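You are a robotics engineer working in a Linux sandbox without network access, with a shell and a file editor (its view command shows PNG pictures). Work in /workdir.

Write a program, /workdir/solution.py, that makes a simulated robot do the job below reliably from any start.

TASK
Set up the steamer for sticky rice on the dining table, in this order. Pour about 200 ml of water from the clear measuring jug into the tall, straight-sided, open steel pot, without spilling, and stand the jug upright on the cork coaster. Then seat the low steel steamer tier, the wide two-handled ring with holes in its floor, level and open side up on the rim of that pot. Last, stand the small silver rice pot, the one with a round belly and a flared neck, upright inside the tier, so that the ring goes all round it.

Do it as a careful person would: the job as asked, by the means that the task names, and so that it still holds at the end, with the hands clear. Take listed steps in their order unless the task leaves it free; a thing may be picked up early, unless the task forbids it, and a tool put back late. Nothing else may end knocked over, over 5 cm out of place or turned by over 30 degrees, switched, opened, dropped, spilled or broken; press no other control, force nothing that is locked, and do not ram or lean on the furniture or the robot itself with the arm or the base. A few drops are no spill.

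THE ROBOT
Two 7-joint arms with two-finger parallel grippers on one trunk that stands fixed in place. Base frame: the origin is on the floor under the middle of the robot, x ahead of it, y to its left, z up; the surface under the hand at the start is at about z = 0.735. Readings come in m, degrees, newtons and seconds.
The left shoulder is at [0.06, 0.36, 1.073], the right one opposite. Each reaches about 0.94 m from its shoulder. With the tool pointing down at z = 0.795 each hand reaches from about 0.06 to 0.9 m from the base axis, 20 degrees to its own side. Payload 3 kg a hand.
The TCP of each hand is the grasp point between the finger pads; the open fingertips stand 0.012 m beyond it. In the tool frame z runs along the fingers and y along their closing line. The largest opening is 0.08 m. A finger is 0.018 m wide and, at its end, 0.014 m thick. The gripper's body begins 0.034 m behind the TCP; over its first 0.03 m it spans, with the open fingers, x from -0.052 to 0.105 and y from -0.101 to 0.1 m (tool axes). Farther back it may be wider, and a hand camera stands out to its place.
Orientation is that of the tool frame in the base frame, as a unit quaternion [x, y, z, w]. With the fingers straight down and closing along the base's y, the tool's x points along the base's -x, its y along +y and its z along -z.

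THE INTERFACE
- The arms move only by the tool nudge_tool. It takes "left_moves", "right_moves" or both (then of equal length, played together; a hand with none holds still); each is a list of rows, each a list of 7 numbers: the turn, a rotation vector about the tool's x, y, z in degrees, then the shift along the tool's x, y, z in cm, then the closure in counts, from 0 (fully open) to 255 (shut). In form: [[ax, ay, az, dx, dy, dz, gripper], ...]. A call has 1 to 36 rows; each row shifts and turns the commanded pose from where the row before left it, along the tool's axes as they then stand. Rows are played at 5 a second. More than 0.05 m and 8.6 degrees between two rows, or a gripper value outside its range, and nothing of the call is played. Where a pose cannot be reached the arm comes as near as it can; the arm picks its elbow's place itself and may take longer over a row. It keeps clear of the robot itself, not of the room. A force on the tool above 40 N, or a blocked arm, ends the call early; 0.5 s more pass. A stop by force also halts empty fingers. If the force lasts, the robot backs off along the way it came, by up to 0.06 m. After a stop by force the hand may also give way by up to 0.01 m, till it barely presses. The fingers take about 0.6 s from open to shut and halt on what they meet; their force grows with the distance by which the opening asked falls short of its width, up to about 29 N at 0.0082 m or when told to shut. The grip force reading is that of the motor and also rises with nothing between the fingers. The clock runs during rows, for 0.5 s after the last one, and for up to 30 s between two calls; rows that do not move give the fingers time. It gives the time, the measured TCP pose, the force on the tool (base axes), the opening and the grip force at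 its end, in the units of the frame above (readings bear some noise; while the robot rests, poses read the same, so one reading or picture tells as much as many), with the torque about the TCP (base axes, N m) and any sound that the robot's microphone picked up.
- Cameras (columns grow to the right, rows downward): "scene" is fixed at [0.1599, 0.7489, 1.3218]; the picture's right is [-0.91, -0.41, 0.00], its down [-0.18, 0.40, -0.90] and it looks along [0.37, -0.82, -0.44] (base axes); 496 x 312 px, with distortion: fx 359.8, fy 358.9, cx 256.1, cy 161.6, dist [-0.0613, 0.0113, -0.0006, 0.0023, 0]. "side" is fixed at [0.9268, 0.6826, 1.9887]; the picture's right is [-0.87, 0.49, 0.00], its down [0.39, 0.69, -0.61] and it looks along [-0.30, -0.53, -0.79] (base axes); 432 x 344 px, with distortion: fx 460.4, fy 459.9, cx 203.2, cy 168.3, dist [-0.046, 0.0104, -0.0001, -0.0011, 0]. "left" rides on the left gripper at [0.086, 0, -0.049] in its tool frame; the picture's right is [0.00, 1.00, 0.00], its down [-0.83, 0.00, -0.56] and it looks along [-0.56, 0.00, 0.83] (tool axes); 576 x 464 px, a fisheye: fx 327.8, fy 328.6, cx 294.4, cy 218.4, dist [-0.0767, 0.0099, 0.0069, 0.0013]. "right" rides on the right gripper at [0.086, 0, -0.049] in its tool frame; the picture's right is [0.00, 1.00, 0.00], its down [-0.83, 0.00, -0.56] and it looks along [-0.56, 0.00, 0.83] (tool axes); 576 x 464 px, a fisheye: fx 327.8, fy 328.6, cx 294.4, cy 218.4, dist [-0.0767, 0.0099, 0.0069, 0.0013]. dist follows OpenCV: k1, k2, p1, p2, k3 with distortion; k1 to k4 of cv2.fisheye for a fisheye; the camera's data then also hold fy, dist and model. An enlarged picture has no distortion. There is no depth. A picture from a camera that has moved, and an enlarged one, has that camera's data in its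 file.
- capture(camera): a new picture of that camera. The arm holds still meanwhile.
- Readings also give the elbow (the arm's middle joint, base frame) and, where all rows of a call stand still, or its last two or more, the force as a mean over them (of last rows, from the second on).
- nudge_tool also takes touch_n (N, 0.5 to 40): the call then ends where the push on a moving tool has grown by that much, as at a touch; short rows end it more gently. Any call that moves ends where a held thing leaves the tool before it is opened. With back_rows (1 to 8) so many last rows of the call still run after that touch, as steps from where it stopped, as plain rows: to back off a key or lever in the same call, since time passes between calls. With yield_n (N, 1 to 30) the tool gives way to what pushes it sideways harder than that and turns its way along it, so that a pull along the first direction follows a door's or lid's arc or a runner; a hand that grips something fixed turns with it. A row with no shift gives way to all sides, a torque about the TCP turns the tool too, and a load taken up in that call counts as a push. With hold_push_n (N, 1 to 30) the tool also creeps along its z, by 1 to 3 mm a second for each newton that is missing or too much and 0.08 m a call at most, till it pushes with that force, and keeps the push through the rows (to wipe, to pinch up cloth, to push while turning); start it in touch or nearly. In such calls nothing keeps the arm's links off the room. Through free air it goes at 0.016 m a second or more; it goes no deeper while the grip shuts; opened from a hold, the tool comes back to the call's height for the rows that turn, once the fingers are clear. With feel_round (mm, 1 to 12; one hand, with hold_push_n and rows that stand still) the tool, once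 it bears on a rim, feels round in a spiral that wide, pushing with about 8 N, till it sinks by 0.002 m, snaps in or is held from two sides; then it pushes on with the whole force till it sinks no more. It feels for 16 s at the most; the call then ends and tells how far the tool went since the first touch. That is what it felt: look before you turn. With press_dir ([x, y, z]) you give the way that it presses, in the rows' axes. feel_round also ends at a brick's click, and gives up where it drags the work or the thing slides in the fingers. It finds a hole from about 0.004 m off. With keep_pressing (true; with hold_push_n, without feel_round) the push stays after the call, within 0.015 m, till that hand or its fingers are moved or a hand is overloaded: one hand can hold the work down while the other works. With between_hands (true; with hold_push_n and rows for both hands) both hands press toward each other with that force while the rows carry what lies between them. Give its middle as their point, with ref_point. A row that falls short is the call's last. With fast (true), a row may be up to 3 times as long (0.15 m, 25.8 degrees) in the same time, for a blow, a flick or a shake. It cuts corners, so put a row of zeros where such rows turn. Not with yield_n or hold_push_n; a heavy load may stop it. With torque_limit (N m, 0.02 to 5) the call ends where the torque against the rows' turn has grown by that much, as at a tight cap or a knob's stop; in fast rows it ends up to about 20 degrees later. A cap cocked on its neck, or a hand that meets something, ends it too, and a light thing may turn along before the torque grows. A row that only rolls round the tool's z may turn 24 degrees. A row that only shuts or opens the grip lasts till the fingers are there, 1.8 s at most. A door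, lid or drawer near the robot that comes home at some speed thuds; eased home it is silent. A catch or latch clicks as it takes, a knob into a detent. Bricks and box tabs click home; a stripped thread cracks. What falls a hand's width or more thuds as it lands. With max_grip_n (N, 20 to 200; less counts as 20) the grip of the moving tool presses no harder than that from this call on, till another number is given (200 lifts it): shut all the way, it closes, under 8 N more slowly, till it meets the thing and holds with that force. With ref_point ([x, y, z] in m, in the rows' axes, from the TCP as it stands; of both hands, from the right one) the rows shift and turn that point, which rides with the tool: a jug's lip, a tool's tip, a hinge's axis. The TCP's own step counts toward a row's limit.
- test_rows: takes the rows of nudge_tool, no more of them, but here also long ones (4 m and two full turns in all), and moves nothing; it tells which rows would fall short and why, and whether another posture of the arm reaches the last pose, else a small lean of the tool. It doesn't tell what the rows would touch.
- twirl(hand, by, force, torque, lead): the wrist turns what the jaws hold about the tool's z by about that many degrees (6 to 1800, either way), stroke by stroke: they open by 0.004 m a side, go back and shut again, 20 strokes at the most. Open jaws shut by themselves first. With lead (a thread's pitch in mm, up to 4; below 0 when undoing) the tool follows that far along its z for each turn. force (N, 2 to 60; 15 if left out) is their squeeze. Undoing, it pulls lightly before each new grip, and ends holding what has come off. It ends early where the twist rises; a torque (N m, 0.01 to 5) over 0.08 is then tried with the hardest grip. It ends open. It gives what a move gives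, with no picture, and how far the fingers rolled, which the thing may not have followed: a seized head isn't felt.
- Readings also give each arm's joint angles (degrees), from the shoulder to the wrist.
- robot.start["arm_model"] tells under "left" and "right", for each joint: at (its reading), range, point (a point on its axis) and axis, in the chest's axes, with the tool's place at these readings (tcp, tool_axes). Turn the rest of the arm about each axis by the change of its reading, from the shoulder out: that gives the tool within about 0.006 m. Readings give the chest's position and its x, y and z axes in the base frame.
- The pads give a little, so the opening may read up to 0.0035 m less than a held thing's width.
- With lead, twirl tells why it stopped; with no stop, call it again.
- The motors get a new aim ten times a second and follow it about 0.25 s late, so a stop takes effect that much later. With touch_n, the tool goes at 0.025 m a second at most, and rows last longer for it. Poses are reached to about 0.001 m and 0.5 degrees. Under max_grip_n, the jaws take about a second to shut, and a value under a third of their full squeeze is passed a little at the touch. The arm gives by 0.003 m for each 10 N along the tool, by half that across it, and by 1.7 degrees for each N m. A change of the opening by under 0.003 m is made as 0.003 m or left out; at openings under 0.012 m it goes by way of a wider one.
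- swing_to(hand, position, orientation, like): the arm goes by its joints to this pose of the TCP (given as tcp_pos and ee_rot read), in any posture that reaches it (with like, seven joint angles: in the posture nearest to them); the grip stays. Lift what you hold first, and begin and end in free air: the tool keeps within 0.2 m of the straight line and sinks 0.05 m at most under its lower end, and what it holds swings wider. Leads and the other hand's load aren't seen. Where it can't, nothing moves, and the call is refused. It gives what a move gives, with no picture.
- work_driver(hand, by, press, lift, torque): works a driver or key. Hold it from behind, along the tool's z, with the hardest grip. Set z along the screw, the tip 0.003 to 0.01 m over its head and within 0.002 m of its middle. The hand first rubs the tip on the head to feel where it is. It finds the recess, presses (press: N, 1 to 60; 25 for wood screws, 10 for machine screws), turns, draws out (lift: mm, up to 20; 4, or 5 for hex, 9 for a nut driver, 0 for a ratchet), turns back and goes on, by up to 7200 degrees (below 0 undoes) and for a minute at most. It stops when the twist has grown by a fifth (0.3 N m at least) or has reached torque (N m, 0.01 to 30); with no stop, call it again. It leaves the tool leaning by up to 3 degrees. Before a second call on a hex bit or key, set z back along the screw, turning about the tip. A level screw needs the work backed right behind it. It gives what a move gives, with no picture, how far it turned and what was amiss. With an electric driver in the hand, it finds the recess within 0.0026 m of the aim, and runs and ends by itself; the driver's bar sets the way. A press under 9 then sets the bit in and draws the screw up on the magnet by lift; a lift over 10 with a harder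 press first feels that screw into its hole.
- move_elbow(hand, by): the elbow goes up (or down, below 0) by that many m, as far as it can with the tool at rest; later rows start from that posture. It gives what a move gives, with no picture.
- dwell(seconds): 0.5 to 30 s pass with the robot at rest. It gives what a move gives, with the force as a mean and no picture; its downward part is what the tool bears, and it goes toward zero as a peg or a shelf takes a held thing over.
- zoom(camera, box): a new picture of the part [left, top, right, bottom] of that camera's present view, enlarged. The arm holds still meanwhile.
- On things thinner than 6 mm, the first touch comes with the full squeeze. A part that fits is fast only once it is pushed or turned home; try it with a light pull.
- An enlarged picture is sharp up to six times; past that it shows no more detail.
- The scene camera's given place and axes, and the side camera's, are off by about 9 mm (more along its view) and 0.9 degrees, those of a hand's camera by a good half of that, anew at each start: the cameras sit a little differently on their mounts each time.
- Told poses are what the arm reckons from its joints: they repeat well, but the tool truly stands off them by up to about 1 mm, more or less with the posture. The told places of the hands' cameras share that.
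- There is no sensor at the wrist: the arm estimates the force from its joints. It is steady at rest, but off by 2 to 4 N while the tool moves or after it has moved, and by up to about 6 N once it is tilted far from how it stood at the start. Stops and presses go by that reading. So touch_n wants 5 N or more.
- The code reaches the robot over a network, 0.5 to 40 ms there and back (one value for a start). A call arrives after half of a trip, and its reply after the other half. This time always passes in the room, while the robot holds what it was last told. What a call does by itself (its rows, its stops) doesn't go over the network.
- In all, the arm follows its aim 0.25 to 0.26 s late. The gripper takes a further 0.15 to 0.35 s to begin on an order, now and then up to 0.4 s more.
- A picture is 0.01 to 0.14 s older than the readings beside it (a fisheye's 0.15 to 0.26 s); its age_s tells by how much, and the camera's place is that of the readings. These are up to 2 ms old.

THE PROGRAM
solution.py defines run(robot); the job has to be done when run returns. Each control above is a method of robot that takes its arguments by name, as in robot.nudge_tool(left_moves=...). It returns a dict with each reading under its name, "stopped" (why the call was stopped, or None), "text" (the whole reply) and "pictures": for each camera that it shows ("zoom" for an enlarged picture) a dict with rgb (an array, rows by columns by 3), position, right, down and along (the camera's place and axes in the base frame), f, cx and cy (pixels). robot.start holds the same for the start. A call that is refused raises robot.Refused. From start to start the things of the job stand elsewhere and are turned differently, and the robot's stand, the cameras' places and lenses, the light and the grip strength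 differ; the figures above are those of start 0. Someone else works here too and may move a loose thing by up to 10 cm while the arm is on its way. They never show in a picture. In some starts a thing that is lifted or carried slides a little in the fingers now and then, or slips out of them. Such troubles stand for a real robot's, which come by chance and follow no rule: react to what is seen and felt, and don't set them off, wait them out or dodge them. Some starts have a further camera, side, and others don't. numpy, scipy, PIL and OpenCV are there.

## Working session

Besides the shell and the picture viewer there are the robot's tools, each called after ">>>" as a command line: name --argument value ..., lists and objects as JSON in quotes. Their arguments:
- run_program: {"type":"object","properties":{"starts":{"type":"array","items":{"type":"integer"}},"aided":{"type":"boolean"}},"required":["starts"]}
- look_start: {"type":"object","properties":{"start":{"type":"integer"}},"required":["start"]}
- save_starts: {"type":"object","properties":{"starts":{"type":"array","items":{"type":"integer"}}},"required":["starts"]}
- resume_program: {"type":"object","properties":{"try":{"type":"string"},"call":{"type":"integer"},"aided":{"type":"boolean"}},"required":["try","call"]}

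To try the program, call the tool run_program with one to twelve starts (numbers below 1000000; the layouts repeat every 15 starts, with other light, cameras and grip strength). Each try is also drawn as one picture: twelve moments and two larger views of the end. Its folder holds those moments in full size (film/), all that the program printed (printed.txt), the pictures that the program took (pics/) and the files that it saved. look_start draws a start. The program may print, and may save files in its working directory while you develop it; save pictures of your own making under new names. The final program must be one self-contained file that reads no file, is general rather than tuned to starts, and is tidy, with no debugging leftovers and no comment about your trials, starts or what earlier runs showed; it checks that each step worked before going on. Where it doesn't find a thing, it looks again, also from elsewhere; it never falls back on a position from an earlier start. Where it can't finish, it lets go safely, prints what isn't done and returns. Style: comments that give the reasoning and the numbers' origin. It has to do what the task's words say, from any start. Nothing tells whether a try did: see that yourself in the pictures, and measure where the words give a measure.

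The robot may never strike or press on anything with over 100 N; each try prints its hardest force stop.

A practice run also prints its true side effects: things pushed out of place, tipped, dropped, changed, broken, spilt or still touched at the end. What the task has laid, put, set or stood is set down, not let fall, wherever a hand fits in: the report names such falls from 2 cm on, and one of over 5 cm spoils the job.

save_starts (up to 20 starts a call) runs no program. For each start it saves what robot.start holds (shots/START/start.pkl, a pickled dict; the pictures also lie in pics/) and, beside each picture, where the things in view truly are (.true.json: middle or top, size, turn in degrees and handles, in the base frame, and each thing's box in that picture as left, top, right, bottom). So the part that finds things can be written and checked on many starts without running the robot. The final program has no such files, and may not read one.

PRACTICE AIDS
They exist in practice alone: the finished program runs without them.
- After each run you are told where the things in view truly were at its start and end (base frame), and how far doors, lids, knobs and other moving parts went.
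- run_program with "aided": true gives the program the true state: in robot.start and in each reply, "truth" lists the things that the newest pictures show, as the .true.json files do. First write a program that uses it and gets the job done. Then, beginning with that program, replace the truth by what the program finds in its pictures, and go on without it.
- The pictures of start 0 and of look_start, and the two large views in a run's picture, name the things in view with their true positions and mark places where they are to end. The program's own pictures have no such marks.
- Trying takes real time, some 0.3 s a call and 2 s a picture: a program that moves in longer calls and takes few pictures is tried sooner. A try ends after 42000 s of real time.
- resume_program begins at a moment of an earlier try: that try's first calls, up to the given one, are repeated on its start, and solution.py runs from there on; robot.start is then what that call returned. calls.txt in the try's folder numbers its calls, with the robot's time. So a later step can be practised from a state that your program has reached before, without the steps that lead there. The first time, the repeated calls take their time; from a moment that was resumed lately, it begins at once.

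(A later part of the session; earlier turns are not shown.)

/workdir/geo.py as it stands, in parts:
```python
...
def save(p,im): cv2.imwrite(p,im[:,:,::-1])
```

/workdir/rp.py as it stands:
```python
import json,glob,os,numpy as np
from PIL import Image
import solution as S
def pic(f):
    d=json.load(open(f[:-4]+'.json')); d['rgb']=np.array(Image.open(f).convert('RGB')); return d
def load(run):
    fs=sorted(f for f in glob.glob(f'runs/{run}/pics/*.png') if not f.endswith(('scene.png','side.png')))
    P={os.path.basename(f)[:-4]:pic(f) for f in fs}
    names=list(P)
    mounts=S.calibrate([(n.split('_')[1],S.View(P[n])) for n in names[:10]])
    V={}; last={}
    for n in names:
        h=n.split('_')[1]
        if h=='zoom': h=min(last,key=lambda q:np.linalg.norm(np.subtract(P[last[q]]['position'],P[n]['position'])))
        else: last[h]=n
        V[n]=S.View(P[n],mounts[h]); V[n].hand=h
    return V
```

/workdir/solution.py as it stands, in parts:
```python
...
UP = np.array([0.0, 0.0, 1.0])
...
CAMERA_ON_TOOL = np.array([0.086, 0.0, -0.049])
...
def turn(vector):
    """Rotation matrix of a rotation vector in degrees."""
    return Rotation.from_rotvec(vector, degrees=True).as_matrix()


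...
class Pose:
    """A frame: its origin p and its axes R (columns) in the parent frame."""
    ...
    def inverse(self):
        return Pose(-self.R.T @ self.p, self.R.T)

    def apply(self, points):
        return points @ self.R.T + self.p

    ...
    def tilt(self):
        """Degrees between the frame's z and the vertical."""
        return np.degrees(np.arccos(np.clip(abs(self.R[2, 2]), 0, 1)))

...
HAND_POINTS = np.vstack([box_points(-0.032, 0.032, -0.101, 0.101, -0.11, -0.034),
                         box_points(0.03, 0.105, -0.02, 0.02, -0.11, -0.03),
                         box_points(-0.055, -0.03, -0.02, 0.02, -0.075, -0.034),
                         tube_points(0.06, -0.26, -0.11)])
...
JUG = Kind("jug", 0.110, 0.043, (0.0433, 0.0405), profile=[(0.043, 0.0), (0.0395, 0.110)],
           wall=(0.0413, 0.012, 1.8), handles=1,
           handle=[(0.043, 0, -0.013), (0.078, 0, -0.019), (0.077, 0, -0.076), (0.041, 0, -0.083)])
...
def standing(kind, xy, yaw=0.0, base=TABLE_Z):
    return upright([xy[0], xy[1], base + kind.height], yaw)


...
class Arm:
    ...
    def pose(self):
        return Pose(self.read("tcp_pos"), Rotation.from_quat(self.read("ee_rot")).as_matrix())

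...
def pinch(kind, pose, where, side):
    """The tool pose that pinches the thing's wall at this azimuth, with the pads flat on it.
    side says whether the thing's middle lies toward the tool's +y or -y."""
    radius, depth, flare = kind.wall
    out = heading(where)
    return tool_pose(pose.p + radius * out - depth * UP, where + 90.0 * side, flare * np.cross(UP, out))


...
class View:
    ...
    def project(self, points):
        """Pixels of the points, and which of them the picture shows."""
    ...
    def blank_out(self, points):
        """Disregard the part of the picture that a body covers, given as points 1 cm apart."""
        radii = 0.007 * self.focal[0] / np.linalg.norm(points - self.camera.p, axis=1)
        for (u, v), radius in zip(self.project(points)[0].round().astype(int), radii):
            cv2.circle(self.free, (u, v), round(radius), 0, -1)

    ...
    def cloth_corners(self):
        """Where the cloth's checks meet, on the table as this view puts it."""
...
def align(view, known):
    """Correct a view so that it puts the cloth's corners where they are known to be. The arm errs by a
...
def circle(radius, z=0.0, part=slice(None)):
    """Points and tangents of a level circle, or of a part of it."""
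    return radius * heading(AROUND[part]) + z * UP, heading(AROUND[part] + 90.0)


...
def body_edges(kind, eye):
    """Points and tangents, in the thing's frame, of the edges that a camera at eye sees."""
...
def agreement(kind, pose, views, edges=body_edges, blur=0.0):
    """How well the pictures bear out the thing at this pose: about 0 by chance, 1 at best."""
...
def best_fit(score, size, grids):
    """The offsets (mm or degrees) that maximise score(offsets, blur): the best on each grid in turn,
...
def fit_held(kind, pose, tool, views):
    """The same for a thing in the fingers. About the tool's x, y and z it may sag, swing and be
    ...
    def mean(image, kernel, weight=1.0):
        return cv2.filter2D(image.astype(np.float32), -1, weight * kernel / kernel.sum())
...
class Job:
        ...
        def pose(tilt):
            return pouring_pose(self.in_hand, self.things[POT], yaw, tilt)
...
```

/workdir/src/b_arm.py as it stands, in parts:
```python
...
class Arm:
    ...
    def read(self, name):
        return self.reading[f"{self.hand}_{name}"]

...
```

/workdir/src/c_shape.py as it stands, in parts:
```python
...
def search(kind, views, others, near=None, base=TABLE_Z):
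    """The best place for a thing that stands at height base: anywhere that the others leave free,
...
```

View /workdir/v/m.png

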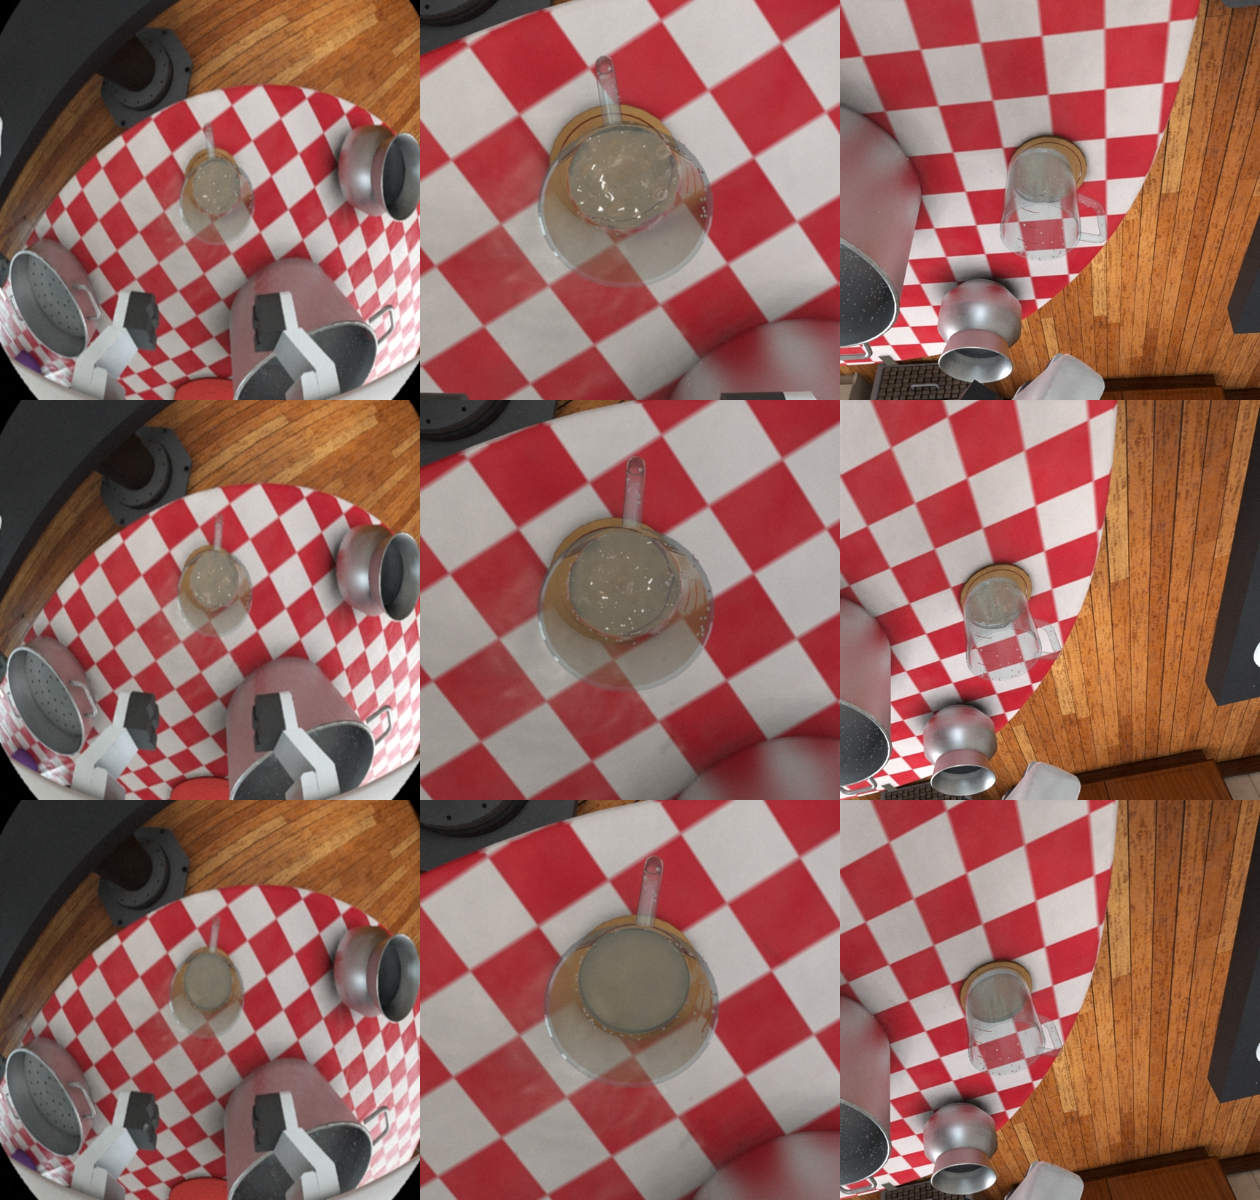

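```bash
cd /workdir && sed -n 175,186p runs/032_start111/calls.txt; cat > t28.py <<'E'
import sys
from rp import *
from solution import *
CAM=Pose(CAMERA_ON_TOOL,np.stack([[0,1,0],[-np.cos(np.radians(34.2)),0,-np.sin(np.radians(34.2))],[-np.sin(np.radians(34.2)),0,np.cos(np.radians(34.2))]],1))
np.set_printoptions(precision=1,suppress=True)
V=load('032_start111')
known=np.vstack([v.cloth_corners() for v in list(V.values())[:10]])
nom=pinch(JUG,standing(JUG,(0,0)),0,-1).inverse()@standing(JUG,(0,0))
tiles=[]
for new,own,z,w in ((1,'063_left','064_zoom','040_right'),(0,'068_left','069_zoom','040_right'),(0,'091_left','092_zoom','040_right'),(0,'099_left','100_zoom','097_right'),(0,'103_left','104_zoom','097_right'),(1,'143_left','144_zoom','122_right'),(0,'147_left','148_zoom','122_right'),(0,'151_left','152_zoom','122_right'),(0,'156_left','157_zoom','122_right'),(1,'194_left','195_zoom','173_right'),(0,'198_left','199_zoom','173_right'),(0,'202_left','203_zoom','173_right'),(0,'207_left','208_zoom','173_right')):
    W=V[w]
    if not hasattr(W,'done'): align(W,known); W.done=1
    Z=V[z]; Z.mount=W.mount; Z.camera=Z.told@Z.mount
    tool=V[own].told@CAM.inverse(); Z.blank_out(tool.apply(HAND_POINTS))
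    vs=[V[own],Z]
    if new: ih=nom
    a0=agreement(JUG,tool@ih,vs)
    p,a=fit_held(JUG,tool@ih,tool,vs); old=tool@ih; ih=tool.inverse()@p; wall=ih.inverse().p
    print(own,'before %.2f a%.2f'%(a0,a),[round(float(agreement(JUG,p,[v])),2) for v in vs],'axis',np.degrees(np.arcsin(-ih.R[:2,2])),'r %.1f depth %.1f x %.1f'%(1000*np.hypot(*wall[:2]),-1000*wall[2],1000*ih.p[0]),'tilt %.1f'%p.tilt(),'foot',1000*p.apply(-0.11*UP))
    if own[:3] in ('103','156','207'):
        row=[]
        for v in vs:
            im=cv2.resize(v.rgb.astype(np.uint8),None,fx=2,fy=2,interpolation=cv2.INTER_CUBIC)
            for q,col in ((old,(0,0,255)),(p,(0,255,0))):
                pts,_=body_edges(JUG,q.inverse().apply(v.camera.p)); px=v.project(q.apply(pts))[0]
                for u in px[::2]: cv2.circle(im,tuple((2*u+0.5).round().astype(int)),1,col,-1)
            c=(2*px).mean(0); h=int(np.abs(2*px-c).max()*1.25)
            row.append(cv2.resize(cv2.getRectSubPix(im,(2*h,2*h),tuple(map(float,c))),(520,520)))
        tiles.append(np.vstack(row))
Image.fromarray(np.hstack(tiles)).save('v/m.png')
E
python t28.py
```

```text
175 290.2 s nudge_tool
176 291.2 s dwell
177 291.2 s capture
178 291.3 s zoom
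179 294.1 s nudge_tool
180 296.3 s nudge_tool
181 297.8 s nudge_tool
182 300.2 s nudge_tool
183 303.1 s nudge_tool
184 304.1 s dwell
185 304.1 s capture
186 304.1 s zoom
063_left before 0.31 a0.37 [0.43, 0.28] axis [-1.1  1.4] r 41.1 depth 12.3 x 1.0 tilt 1.2 foot [461.7 -59.4 956.3]
068_left before 0.38 a0.40 [0.49, 0.28] axis [-1.2  1.5] r 41.0 depth 12.0 x 1.0 tilt 1.2 foot [461.3 -59.6 956. ]
091_left before 0.32 a0.39 [0.38, 0.41] axis [-2.2 -1.8] r 40.4 depth 7.7 x -1.1 tilt 4.7 foot [458.3 -52.7 953.8]
099_left before 0.33 a0.40 [0.43, 0.37] axis [-1.5 -2.5] r 40.4 depth 7.7 x -0.9 tilt 1.4 foot [460.5  92.8 956. ]
103_left before 0.20 a0.32 [0.55, 0.0] axis [-2.6  0.6] r 40.3 depth 9.2 x 1.1 tilt 1.5 foot [461.3  89.1 761.1]
143_left before 0.29 a0.39 [0.43, 0.34] axis [-2.6  0.2] r 40.9 depth 11.7 x 2.6 tilt 3.2 foot [470.7  93.6 957.3]
147_left before 0.36 a0.42 [0.41, 0.44] axis [-3.4 -1.1] r 41.9 depth 12.5 x 4.1 tilt 4.7 foot [470.7  96.5 959.2]
151_left before 0.37 a0.34 [0.43, 0.23] axis [-3.8 -0.3] r 42.0 depth 12.1 x 2.4 tilt 1.4 foot [460.   94.7 956.4]
156_left before 0.23 a0.30 [0.5, 0.0] axis [6.1 3.7] r 42.7 depth 5.7 x -3.2 tilt 9.8 foot [476.   85.6 752.6]
194_left before 0.48 a0.53 [0.58, 0.5] axis [0.3 2.2] r 39.9 depth 12.2 x 2.4 tilt 0.4 foot [467.8 103.8 956.4]
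198_left before 0.52 a0.52 [0.57, 0.48] axis [0.3 2.3] r 39.8 depth 12.4 x 2.6 tilt 0.4 foot [467.9 104.1 956.5]
202_left before 0.45 a0.49 [0.53, 0.45] axis [0.2 2.8] r 39.7 depth 12.6 x 2.8 tilt 0.4 foot [462.1  93.1 955.5]
207_left before 0.62 a0.65 [0.62, 0.69] axis [-0.   2.5] r 39.5 depth 12.8 x 2.9 tilt 0.6 foot [462.7  95.1 761.7]
```

View /workdir/v/m.png

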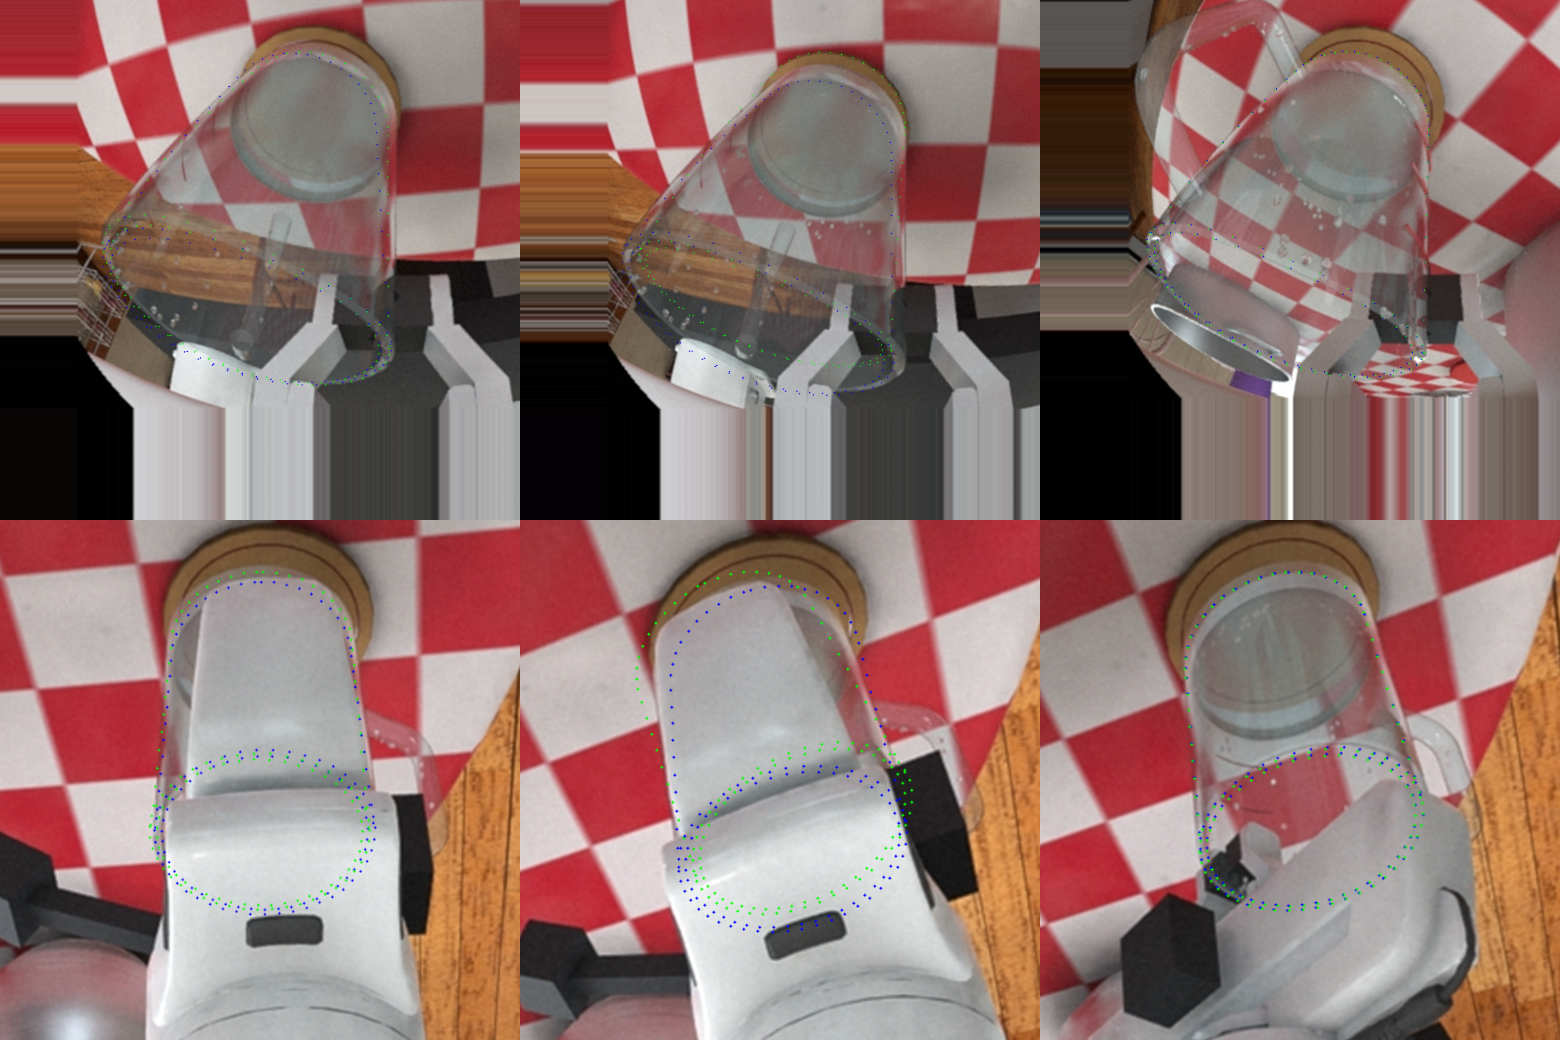

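```bash
cd /workdir && cat > t29.py <<'E'
import glob,re,numpy as np
rows={}
for run in sorted(glob.glob('runs/02[679]_*')+glob.glob('runs/03[01]_*')):
    try: txt=open(run+'/log.txt').read()
    except: continue
    prev=None
    for line in txt.splitlines():
        if '] take ' in line: prev=None
        m=re.search(r'held (.*) L(\d+) a(\S+) \[(\S+), (\S+)\] axis \[\s*(\S+)\s+(\S+?)\s*\] r (\S+) depth (\S+) .* err \[\s*(\S+)\s+(\S+)\s+(\S+?)\s*\] .* tilt (\S+)/(\S+)',line)
        if not m: continue
        g=m.groups(); v=[float(x) for x in g[2:]]
        ch=np.hypot(v[3]-prev[3],v[4]-prev[4]) if prev else np.nan
        rows.setdefault(g[0],[]).append(v+[ch])
        if min(v[1:3])<0.14 or abs(v[-1]-v[-2])>3.5: print(run[5:],g[0],g[1],'views',v[1:3],'axis',v[3:5],'depth',v[6],'prev',prev and (prev[3:5],prev[6]),'err',v[7:10],'tilt true/est',v[10:])
        prev=v
for k,r in rows.items():
    r=np.array(r); print(k,len(r),np.percentile(r[:,1:3],[0,5,50],axis=0).round(2).tolist())
E
python t29.py
```

```text
027_start81 jug 18 views [0.61, 0.0] axis [-0.5, 2.4] depth 14.2 prev ([0.0, 0.3], 10.8) err [1.7, 1.0, 1.9] tilt true/est [3.0, 2.4]
027_start81 tier 29 views [0.06, 0.8] axis [-0.4, 1.8] depth 27.4 prev None err [2.4, -1.5, 0.3] tilt true/est [1.0, 1.3]
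027_start81 tier 30 views [0.08, 0.84] axis [0.0, 1.7] depth 27.0 prev ([-0.4, 1.8], 27.4) err [3.0, 0.7, 0.1] tilt true/est [0.0, 0.6]
027_start81 tier 32 views [0.08, 0.83] axis [-0.1, 1.7] depth 26.7 prev ([0.0, 1.7], 27.0) err [2.9, -0.1, 0.4] tilt true/est [0.0, 0.3]
027_start82 jug 17 views [0.64, 0.0] axis [-0.8, 2.2] depth 13.7 prev ([-0.5, 1.7], 13.1) err [3.8, -3.7, 1.6] tilt true/est [1.0, 0.7]
027_start82 tier 28 views [0.04, 0.75] axis [-1.1, 2.0] depth 28.1 prev None err [3.3, -1.6, 0.4] tilt true/est [1.0, 1.6]
027_start82 tier 29 views [0.07, 0.61] axis [-0.3, 0.1] depth 20.9 prev ([-1.1, 2.0], 28.1) err [4.2, -4.1, -2.7] tilt true/est [1.0, 2.1]
027_start82 tier 31 views [0.06, 0.66] axis [-0.4, -0.1] depth 20.0 prev ([-0.3, 0.1], 20.9) err [5.5, -3.9, -4.0] tilt true/est [2.0, 0.5]
027_start83 jug 17 views [0.61, 0.0] axis [0.1, 1.9] depth 13.0 prev ([0.6, 0.1], 10.1) err [3.8, -4.0, 1.0] tilt true/est [2.0, 1.7]
027_start83 tier 27 views [0.04, 0.77] axis [0.8, 1.5] depth 26.3 prev None err [2.8, -3.8, -1.2] tilt true/est [1.0, 1.0]
027_start83 tier 28 views [-0.0, 0.85] axis [-0.1, 1.5] depth 26.7 prev ([0.8, 1.5], 26.3) err [2.7, 0.9, -0.8] tilt true/est [1.0, 1.4]
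027_start83 tier 30 views [0.01, 0.87] axis [0.1, 1.6] depth 27.3 prev ([-0.1, 1.5], 26.7) err [1.7, 1.0, 0.0] tilt true/est [1.0, 0.4]
027_start85 jug 13 views [0.49, 0.13] axis [-0.4, 1.8] depth 12.6 prev ([-0.1, -0.6], 12.8) err [-2.4, -0.9, 1.3] tilt true/est [0.0, 0.4]
027_start85 jug 17 views [0.62, 0.0] axis [0.5, 3.2] depth 14.1 prev ([-2.1, 1.4], 13.9) err [0.5, -5.3, 2.4] tilt true/est [2.0, 3.0]
027_start87 tier 27 views [0.05, 0.83] axis [-0.8, 1.7] depth 29.0 prev None err [2.9, -1.0, 1.1] tilt true/est [1.0, 1.5]
027_start88 tier 28 views [0.1, 0.83] axis [-0.2, 1.8] depth 26.5 prev None err [2.3, -3.3, -0.0] tilt true/est [1.0, 0.9]
027_start88 tier 29 views [0.05, 0.82] axis [-0.4, 1.6] depth 25.3 prev ([-0.2, 1.8], 26.5) err [2.8, 0.7, -0.7] tilt true/est [0.0, 0.6]
027_start88 tier 31 views [0.06, 0.84] axis [-0.6, 1.5] depth 25.1 prev ([-0.4, 1.6], 25.3) err [2.2, 1.4, -0.7] tilt true/est [1.0, 0.3]
027_start90 tier 27 views [0.09, 0.82] axis [0.2, 1.5] depth 26.1 prev None err [1.6, -2.7, -0.1] tilt true/est [1.0, 0.8]
027_start90 tier 28 views [0.05, 0.82] axis [-0.1, 1.6] depth 25.3 prev ([0.2, 1.5], 26.1) err [1.7, 0.6, -0.7] tilt true/est [0.0, 0.3]
027_start90 tier 30 views [0.06, 0.81] axis [-0.4, 1.3] depth 24.7 prev ([-0.1, 1.6], 25.3) err [2.5, 1.0, -0.9] tilt true/est [0.0, 0.5]
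027_start91 tier 27 views [0.12, 0.8] axis [0.2, 2.5] depth 26.5 prev ([0.1, 2.6], 26.7) err [2.4, -1.2, 0.2] tilt true/est [0.0, 0.1]
027_start91 tier 29 views [0.13, 0.85] axis [0.2, 2.5] depth 26.6 prev ([0.2, 2.5], 26.5) err [2.0, -0.4, 0.9] tilt true/est [0.0, 0.1]
029_start107 tier 27 views [0.08, 0.84] axis [-0.2, 1.5] depth 25.5 prev None err [2.0, -3.1, -0.2] tilt true/est [1.0, 0.8]
029_start107 tier 28 views [0.09, 0.79] axis [0.4, 1.5] depth 25.7 prev ([-0.2, 1.5], 25.5) err [2.9, -1.3, -0.6] tilt true/est [1.0, 0.7]
029_start107 tier 30 views [0.09, 0.82] axis [0.1, 1.6] depth 26.0 prev ([0.4, 1.5], 25.7) err [2.3, -0.9, -1.0] tilt true/est [0.0, 0.2]
029_start80 tier 44 views [0.07, 0.72] axis [0.7, -0.7] depth 20.7 prev None err [3.5, 4.9, -3.8] tilt true/est [1.0, 1.2]
029_start80 tier 45 views [0.06, 0.72] axis [0.7, -0.5] depth 20.8 prev ([0.7, -0.7], 20.7) err [3.5, 4.7, -4.4] tilt true/est [1.0, 0.3]
029_start80 tier 47 views [0.13, 0.71] axis [0.7, -0.7] depth 20.9 prev ([0.7, -0.5], 20.8) err [3.3, 4.8, -4.1] tilt true/est [1.0, 0.1]
029_start82 jug 17 views [0.49, 0.0] axis [1.3, 1.9] depth 13.3 prev ([-0.2, 1.0], 12.0) err [4.0, -2.6, 2.2] tilt true/est [1.0, 1.6]
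029_start82 tier 27 views [0.05, 0.75] axis [-0.6, 1.8] depth 27.5 prev None err [3.1, -0.8, 0.6] tilt true/est [1.0, 1.3]
029_start82 tier 28 views [0.07, 0.63] axis [0.5, 0.4] depth 20.6 prev ([-0.6, 1.8], 27.5) err [4.5, -4.4, -3.0] tilt true/est [0.0, 1.6]
029_start82 tier 30 views [0.04, 0.65] axis [0.4, 0.2] depth 20.0 prev ([0.5, 0.4], 20.6) err [5.5, -3.9, -3.8] tilt true/est [1.0, 0.4]
029_start83 jug 17 views [0.52, 0.0] axis [-1.2, 0.8] depth 12.0 prev ([0.2, 0.8], 11.5) err [0.2, -1.1, 0.4] tilt true/est [1.0, 1.2]
029_start83 tier 27 views [0.01, 0.86] axis [0.1, 1.8] depth 27.6 prev None err [1.9, -1.4, 0.5] tilt true/est [1.0, 0.6]
029_start83 tier 28 views [0.0, 0.86] axis [-0.1, 1.8] depth 27.1 prev ([0.1, 1.8], 27.6) err [1.4, 0.6, -0.3] tilt true/est [0.0, 0.3]
029_start83 tier 30 views [0.01, 0.86] axis [0.1, 1.8] depth 27.4 prev ([-0.1, 1.8], 27.1) err [1.8, 0.4, 0.7] tilt true/est [0.0, 0.3]
029_start83 tier 45 views [0.11, 0.74] axis [0.5, -0.4] depth 21.8 prev ([0.5, -0.2], 21.8) err [1.7, 3.8, -3.4] tilt true/est [1.0, 0.2]
029_start83 tier 47 views [0.1, 0.75] axis [0.5, -0.4] depth 22.2 prev ([0.5, -0.4], 21.8) err [1.5, 3.7, -2.6] tilt true/est [1.0, 0.2]
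029_start88 tier 32 views [0.12, 0.8] axis [0.1, 1.3] depth 26.2 prev None err [2.7, -3.0, 0.7] tilt true/est [1.0, 0.9]
029_start88 tier 33 views [0.08, 0.75] axis [-0.9, 0.7] depth 22.2 prev ([0.1, 1.3], 26.2) err [3.7, -0.8, -1.8] tilt true/est [1.0, 1.3]
029_start88 tier 35 views [0.08, 0.77] axis [-1.2, 0.8] depth 22.3 prev ([-0.9, 0.7], 22.2) err [3.9, -0.2, -2.2] tilt true/est [1.0, 0.4]
029_start90 tier 32 views [0.08, 0.77] axis [0.3, 1.2] depth 25.5 prev None err [2.1, -2.5, 0.2] tilt true/est [1.0, 0.3]
029_start90 tier 33 views [0.07, 0.69] axis [-0.1, 0.5] depth 20.8 prev ([0.3, 1.2], 25.5) err [3.2, -1.4, -2.7] tilt true/est [1.0, 0.9]
029_start90 tier 35 views [0.07, 0.74] axis [-0.1, 0.3] depth 19.7 prev ([-0.1, 0.5], 20.8) err [5.6, -1.9, -3.7] tilt true/est [1.0, 0.5]
029_start91 tier 27 views [0.13, 0.73] axis [-0.3, 2.0] depth 22.9 prev ([-0.1, 2.6], 26.1) err [4.2, -2.2, -1.0] tilt true/est [1.0, 0.6]
029_start91 tier 46 views [0.06, 0.75] axis [1.2, -1.7] depth 23.5 prev None err [2.7, 2.4, -2.4] tilt true/est [2.0, 1.5]
029_start91 tier 47 views [0.09, 0.74] axis [1.2, -1.7] depth 23.8 prev ([1.2, -1.7], 23.5) err [2.6, 2.3, -1.4] tilt true/est [1.0, 0.1]
029_start91 tier 49 views [0.1, 0.71] axis [0.9, -1.6] depth 23.5 prev ([1.2, -1.7], 23.8) err [2.9, 0.8, -1.5] tilt true/est [1.0, 0.3]
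029_start92 tier 28 views [0.05, 0.81] axis [-0.4, 1.6] depth 26.4 prev None err [2.1, -0.7, 0.5] tilt true/est [1.0, 1.2]
029_start92 tier 29 views [0.1, 0.69] axis [0.4, 0.6] depth 21.4 prev ([-0.4, 1.6], 26.4) err [4.7, -2.1, -3.4] tilt true/est [1.0, 1.1]
029_start92 tier 31 views [0.08, 0.72] axis [0.4, 0.5] depth 21.2 prev ([0.4, 0.6], 21.4) err [5.0, -1.4, -3.4] tilt true/est [1.0, 0.4]
029_start93 tier 27 views [0.07, 0.8] axis [-0.3, 1.6] depth 25.6 prev None err [2.3, -0.5, 0.6] tilt true/est [2.0, 1.6]
029_start93 tier 28 views [0.06, 0.8] axis [-0.5, 1.9] depth 25.1 prev ([-0.3, 1.6], 25.6) err [2.7, -0.2, -0.4] tilt true/est [1.0, 0.2]
029_start93 tier 30 views [0.06, 0.81] axis [-0.3, 1.8] depth 25.1 prev ([-0.5, 1.9], 25.1) err [3.5, 0.4, -0.4] tilt true/est [1.0, 0.3]
029_start94 tier 30 views [0.09, 0.8] axis [-0.2, 1.4] depth 25.9 prev None err [1.7, -1.1, 0.1] tilt true/est [1.0, 0.7]
029_start94 tier 33 views [0.08, 0.81] axis [-0.2, 1.7] depth 25.1 prev ([1.1, 2.1], 23.3) err [2.5, -0.5, -1.0] tilt true/est [1.0, 1.4]
030_start81 jug 18 views [0.54, 0.0] axis [0.6, 1.8] depth 12.4 prev ([-0.9, -1.3], 13.4) err [1.7, 2.2, 0.2] tilt true/est [4.0, 3.4]
030_start81 tier 29 views [0.02, 0.82] axis [-0.4, 2.0] depth 27.1 prev None err [3.1, -1.6, 0.2] tilt true/est [1.0, 1.0]
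030_start81 tier 30 views [0.08, 0.82] axis [-0.4, 1.2] depth 24.2 prev ([-0.4, 2.0], 27.1) err [3.4, -0.1, -0.9] tilt true/est [1.0, 0.5]
030_start81 tier 32 views [0.08, 0.8] axis [-0.5, 1.3] depth 24.3 prev ([-0.4, 1.2], 24.2) err [3.9, 0.1, -1.8] tilt true/est [1.0, 0.3]
030_start82 tier 28 views [0.03, 0.64] axis [-1.1, 1.2] depth 27.5 prev None err [2.6, 0.1, 0.4] tilt true/est [1.0, 1.3]
030_start82 tier 29 views [0.04, 0.74] axis [-0.2, 1.0] depth 25.6 prev ([-1.1, 1.2], 27.5) err [3.4, -1.7, -0.5] tilt true/est [1.0, 1.1]
030_start82 tier 31 views [0.05, 0.75] axis [-0.2, 1.1] depth 25.4 prev ([-0.2, 1.0], 25.6) err [4.0, -1.0, -0.7] tilt true/est [1.0, 0.3]
030_start85 jug 17 views [0.57, 0.0] axis [1.1, 3.2] depth 14.6 prev ([-2.0, 1.0], 13.7) err [3.6, -1.8, 2.4] tilt true/est [3.0, 4.0]
030_start85 tier 28 views [0.12, 0.74] axis [-0.3, 1.5] depth 25.8 prev None err [1.5, -2.0, 0.3] tilt true/est [2.0, 1.0]
030_start88 tier 32 views [0.1, 0.8] axis [0.0, 1.6] depth 25.4 prev None err [2.7, -3.4, 0.2] tilt true/est [1.0, 1.0]
030_start88 tier 33 views [0.05, 0.82] axis [-0.5, 1.5] depth 24.7 prev ([0.0, 1.6], 25.4) err [2.7, 0.3, -0.8] tilt true/est [0.0, 0.4]
030_start88 tier 35 views [0.05, 0.84] axis [-0.8, 1.7] depth 25.0 prev ([-0.5, 1.5], 24.7) err [2.5, 1.1, -0.9] tilt true/est [1.0, 0.6]
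030_start90 tier 26 views [0.08, 0.82] axis [-0.1, 1.7] depth 26.3 prev None err [2.0, -2.8, -0.5] tilt true/est [1.0, 1.0]
030_start90 tier 27 views [0.04, 0.81] axis [-0.3, 1.6] depth 25.4 prev ([-0.1, 1.7], 26.3) err [2.5, 0.3, -1.1] tilt true/est [0.0, 0.2]
030_start90 tier 29 views [0.04, 0.8] axis [-0.3, 1.5] depth 25.2 prev ([-0.3, 1.6], 25.4) err [2.8, -0.7, -0.9] tilt true/est [0.0, 0.3]
030_start91 tier 26 views [0.11, 0.8] axis [-0.8, 2.4] depth 26.3 prev None err [3.0, -1.5, 0.7] tilt true/est [2.0, 2.1]
030_start91 tier 27 views [0.12, 0.81] axis [-0.1, 2.5] depth 25.8 prev ([-0.8, 2.4], 26.3) err [3.0, -1.2, 0.6] tilt true/est [1.0, 0.7]
030_start92 tier 32 views [0.06, 0.81] axis [-0.2, 1.3] depth 25.3 prev None err [2.1, -4.2, -1.2] tilt true/est [1.0, 0.8]
030_start92 tier 33 views [0.1, 0.7] axis [0.6, 0.6] depth 21.6 prev ([-0.2, 1.3], 25.3) err [5.9, -2.2, -3.3] tilt true/est [0.0, 1.0]
030_start92 tier 35 views [0.1, 0.7] axis [0.8, 0.8] depth 22.4 prev ([0.6, 0.6], 21.6) err [4.9, -2.0, -2.9] tilt true/est [1.0, 0.4]
030_start98 jug 17 views [0.47, 0.12] axis [0.3, -0.0] depth 11.4 prev ([0.3, 0.4], 11.5) err [-0.9, 2.6, 1.6] tilt true/est [2.0, 0.3]
030_start98 tier 27 views [0.05, 0.79] axis [0.4, 1.6] depth 26.4 prev None err [1.8, -2.7, -0.3] tilt true/est [1.0, 0.6]
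030_start98 tier 28 views [0.04, 0.77] axis [0.2, 1.6] depth 27.6 prev ([0.4, 1.6], 26.4) err [2.1, 0.7, 0.8] tilt true/est [0.0, 0.1]
030_start98 tier 30 views [0.04, 0.78] axis [0.2, 1.6] depth 27.7 prev ([0.2, 1.6], 27.6) err [1.8, 0.9, 1.4] tilt true/est [0.0, 0.3]
030_start99 jug 17 views [0.64, 0.0] axis [-0.7, 2.1] depth 14.2 prev ([-1.0, 0.9], 10.5) err [3.8, -0.2, 2.0] tilt true/est [1.0, 1.1]
031_start81 jug 18 views [0.61, 0.0] axis [0.3, 2.2] depth 13.3 prev ([-1.1, -0.9], 12.3) err [2.2, 0.6, 2.4] tilt true/est [4.0, 3.4]
031_start81 tier 29 views [0.05, 0.81] axis [-1.2, 1.8] depth 26.9 prev None err [1.9, -1.6, -0.2] tilt true/est [1.0, 1.6]
031_start81 tier 30 views [0.07, 0.82] axis [-0.0, 1.7] depth 27.6 prev ([-1.2, 1.8], 26.9) err [2.2, 0.6, 0.0] tilt true/est [1.0, 1.2]
031_start81 tier 32 views [0.09, 0.82] axis [-0.8, 1.4] depth 25.4 prev ([-0.0, 1.7], 27.6) err [2.3, 0.4, -1.5] tilt true/est [0.0, 0.8]
031_start88 tier 27 views [0.09, 0.82] axis [-0.2, 1.5] depth 26.9 prev None err [2.7, -2.2, 0.4] tilt true/est [1.0, 0.7]
031_start88 tier 28 views [0.1, 0.7] axis [1.0, 1.6] depth 24.1 prev ([-0.2, 1.5], 26.9) err [2.5, -2.3, -2.1] tilt true/est [1.0, 1.0]
031_start88 tier 30 views [0.05, 0.83] axis [-0.5, 1.7] depth 25.5 prev ([1.0, 1.6], 24.1) err [3.1, 0.0, -0.6] tilt true/est [1.0, 1.0]
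jug 157 [[0.35, 0.0], [0.43, 0.0], [0.51, 0.46]]
tier 126 [[0.0, 0.58], [0.03, 0.61], [0.1, 0.76]]
rice pot 123 [[0.19, 0.16], [0.33, 0.3], [0.44, 0.46]]
```

```bash
cd /workdir && cat > t30.py <<'E'
import sys,pickle
from rp import *
from solution import *
CAM=Pose(CAMERA_ON_TOOL,np.stack([[0,1,0],[-np.cos(np.radians(34.2)),0,-np.sin(np.radians(34.2))],[-np.sin(np.radians(34.2)),0,np.cos(np.radians(34.2))]],1))
np.set_printoptions(precision=1,suppress=True,linewidth=220)
def fit2(kind,pose,tool,views,w,usegrid=True):
    def place(x):
        hinge = turn(tool.R @ x[:3])
        return Pose(tool.p + hinge @ (pose.p - tool.p) + tool.R @ x[3:] / 1000, hinge @ pose.R)
    def score(x, blur):
        thing = place(x)
        risen = max(0.0, 1000 * (-thing.inverse().apply(tool.p)[2] - kind.wall[1]))
        return agreement(kind, thing, views, blur=blur) - 0.003 * (x[3] ** 2 + x[4] ** 2 + risen ** 2)-w*x[0]**2
    angles, slides = range(-12, 13, 2), range(-3, 28, 3)
    grids = [{0: angles[4:-4], 2: angles, 5: slides}, {1: angles, 5: slides}, {0: angles, 2: angles}]
    x=best_fit(score, 6, grids if usegrid else [])
    return place(x), score(x,0.0)
nom=pinch(JUG,standing(JUG,(0,0)),0,-1).inverse()@standing(JUG,(0,0))
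if __name__=='__main__':
  V=load('032_start111')
  known=np.vstack([v.cloth_corners() for v in list(V.values())[:10]])
  rng=np.random.default_rng(0)
  for own,z,w in (('103_left','104_zoom','097_right'),('156_left','157_zoom','122_right')):
    W=V[w]; align(W,known)
    Z=V[z]; Z.mount=W.mount; Z.camera=Z.told@Z.mount
    tool=V[own].told@CAM.inverse(); Z.blank_out(tool.apply(HAND_POINTS)); vs=[V[own],Z]
    for k in range(7):
        ih=Pose([0,0,rng.uniform(0,0.004)],turn(rng.normal(0,2,3)))@nom
        out=[]
        for wt,g in ((0,True),(0,False),(0.0005,True),(0.001,True)):
            p,s=fit2(JUG,tool@ih,tool,vs,wt,g); h=tool.inverse()@p
            out.append('%s d%.0f s%.3f'%(np.degrees(np.arcsin(-h.R[:2,2])),-1000*h.inverse().p[2],s))
        print(own,np.degrees(np.arcsin(-ih.R[:2,2])),' | '.join(out),flush=True)
E
python t30.py
```

```text
103_left [1.3 2.1] [-4.8  2.9] d-15 s0.284 | [-1.4  2.4] d11 s0.368 | [-4.8  3. ] d-15 s0.284 | [-5.4  2.6] d-15 s0.282
103_left [2.6 1.1] [-0.7  4.7] d-13 s0.269 | [3.6 3.1] d7 s0.292 | [-5.2  2.3] d-16 s0.287 | [-5.2  2.3] d-16 s0.289
103_left [-1.2  4.3] [-3.8  4. ] d-15 s0.287 | [-1.1  3.6] d10 s0.319 | [-3.7  4.1] d-15 s0.284 | [-3.6  4.1] d-15 s0.284
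103_left [-2.4  2.3] [-3.7  4.1] d-15 s0.286 | [-1.8  0.8] d8 s0.312 | [-5.   2.6] d-15 s0.284 | [-5.2  2.4] d-16 s0.290
103_left [0.7 2.4] [-5.2  2.4] d-16 s0.288 | [-1.3  2.4] d11 s0.357 | [-4.8  2.2] d-16 s0.285 | [-4.9  2.3] d-16 s0.285
103_left [-1.3 -0.9] [-1.   3.5] d10 s0.316 | [-1.3  2.3] d11 s0.366 | [-2.1  0.5] d8 s0.302 | [-2.   0.6] d8 s0.304
103_left [-1.4  1.6] [-1.2  2.3] d11 s0.358 | [0.  2.9] d10 s0.321 | [-1.2  2.4] d10 s0.346 | [-1.2  2.2] d10 s0.361
156_left [-2.   1.4] [-2.1 -0.1] d12 s0.301 | [0.4 2.7] d13 s0.301 | [-2.1  0.9] d12 s0.300 | [-2.3  0.8] d13 s0.300
156_left [0.4 0.7] [0.4 3. ] d13 s0.310 | [0.3 2.5] d13 s0.315 | [-0.4  2.2] d13 s0.341 | [-0.5  2.1] d13 s0.339
156_left [1.5 2.1] [5.8 3.2] d6 s0.290 | [3.9 3.8] d10 s0.289 | [5.8 3.3] d6 s0.291 | [5.8 3.3] d6 s0.288
156_left [ 2.7 -1.2] [-0.4  3.5] d-14 s0.270 | [5.  3.4] d7 s0.286 | [-0.4  3. ] d-13 s0.259 | [-0.9  2.4] d-12 s0.270
156_left [2.8 2.5] [-1.2  4.3] d-13 s0.276 | [2.5 3. ] d13 s0.334 | [-1.2  4.1] d-14 s0.275 | [-1.   3.9] d-14 s0.273
156_left [ 0.7 -0.8] [0.2 3.4] d12 s0.317 | [1.2 3.4] d9 s0.292 | [0.7 2.6] d13 s0.288 | [0.7 2.5] d13 s0.283
156_left [-2.6  0.5] [-1.3  4.1] d-12 s0.280 | [-2.   0.9] d12 s0.300 | [-3.  0.] d12 s0.325 | [-3.  0.] d12 s0.325
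```

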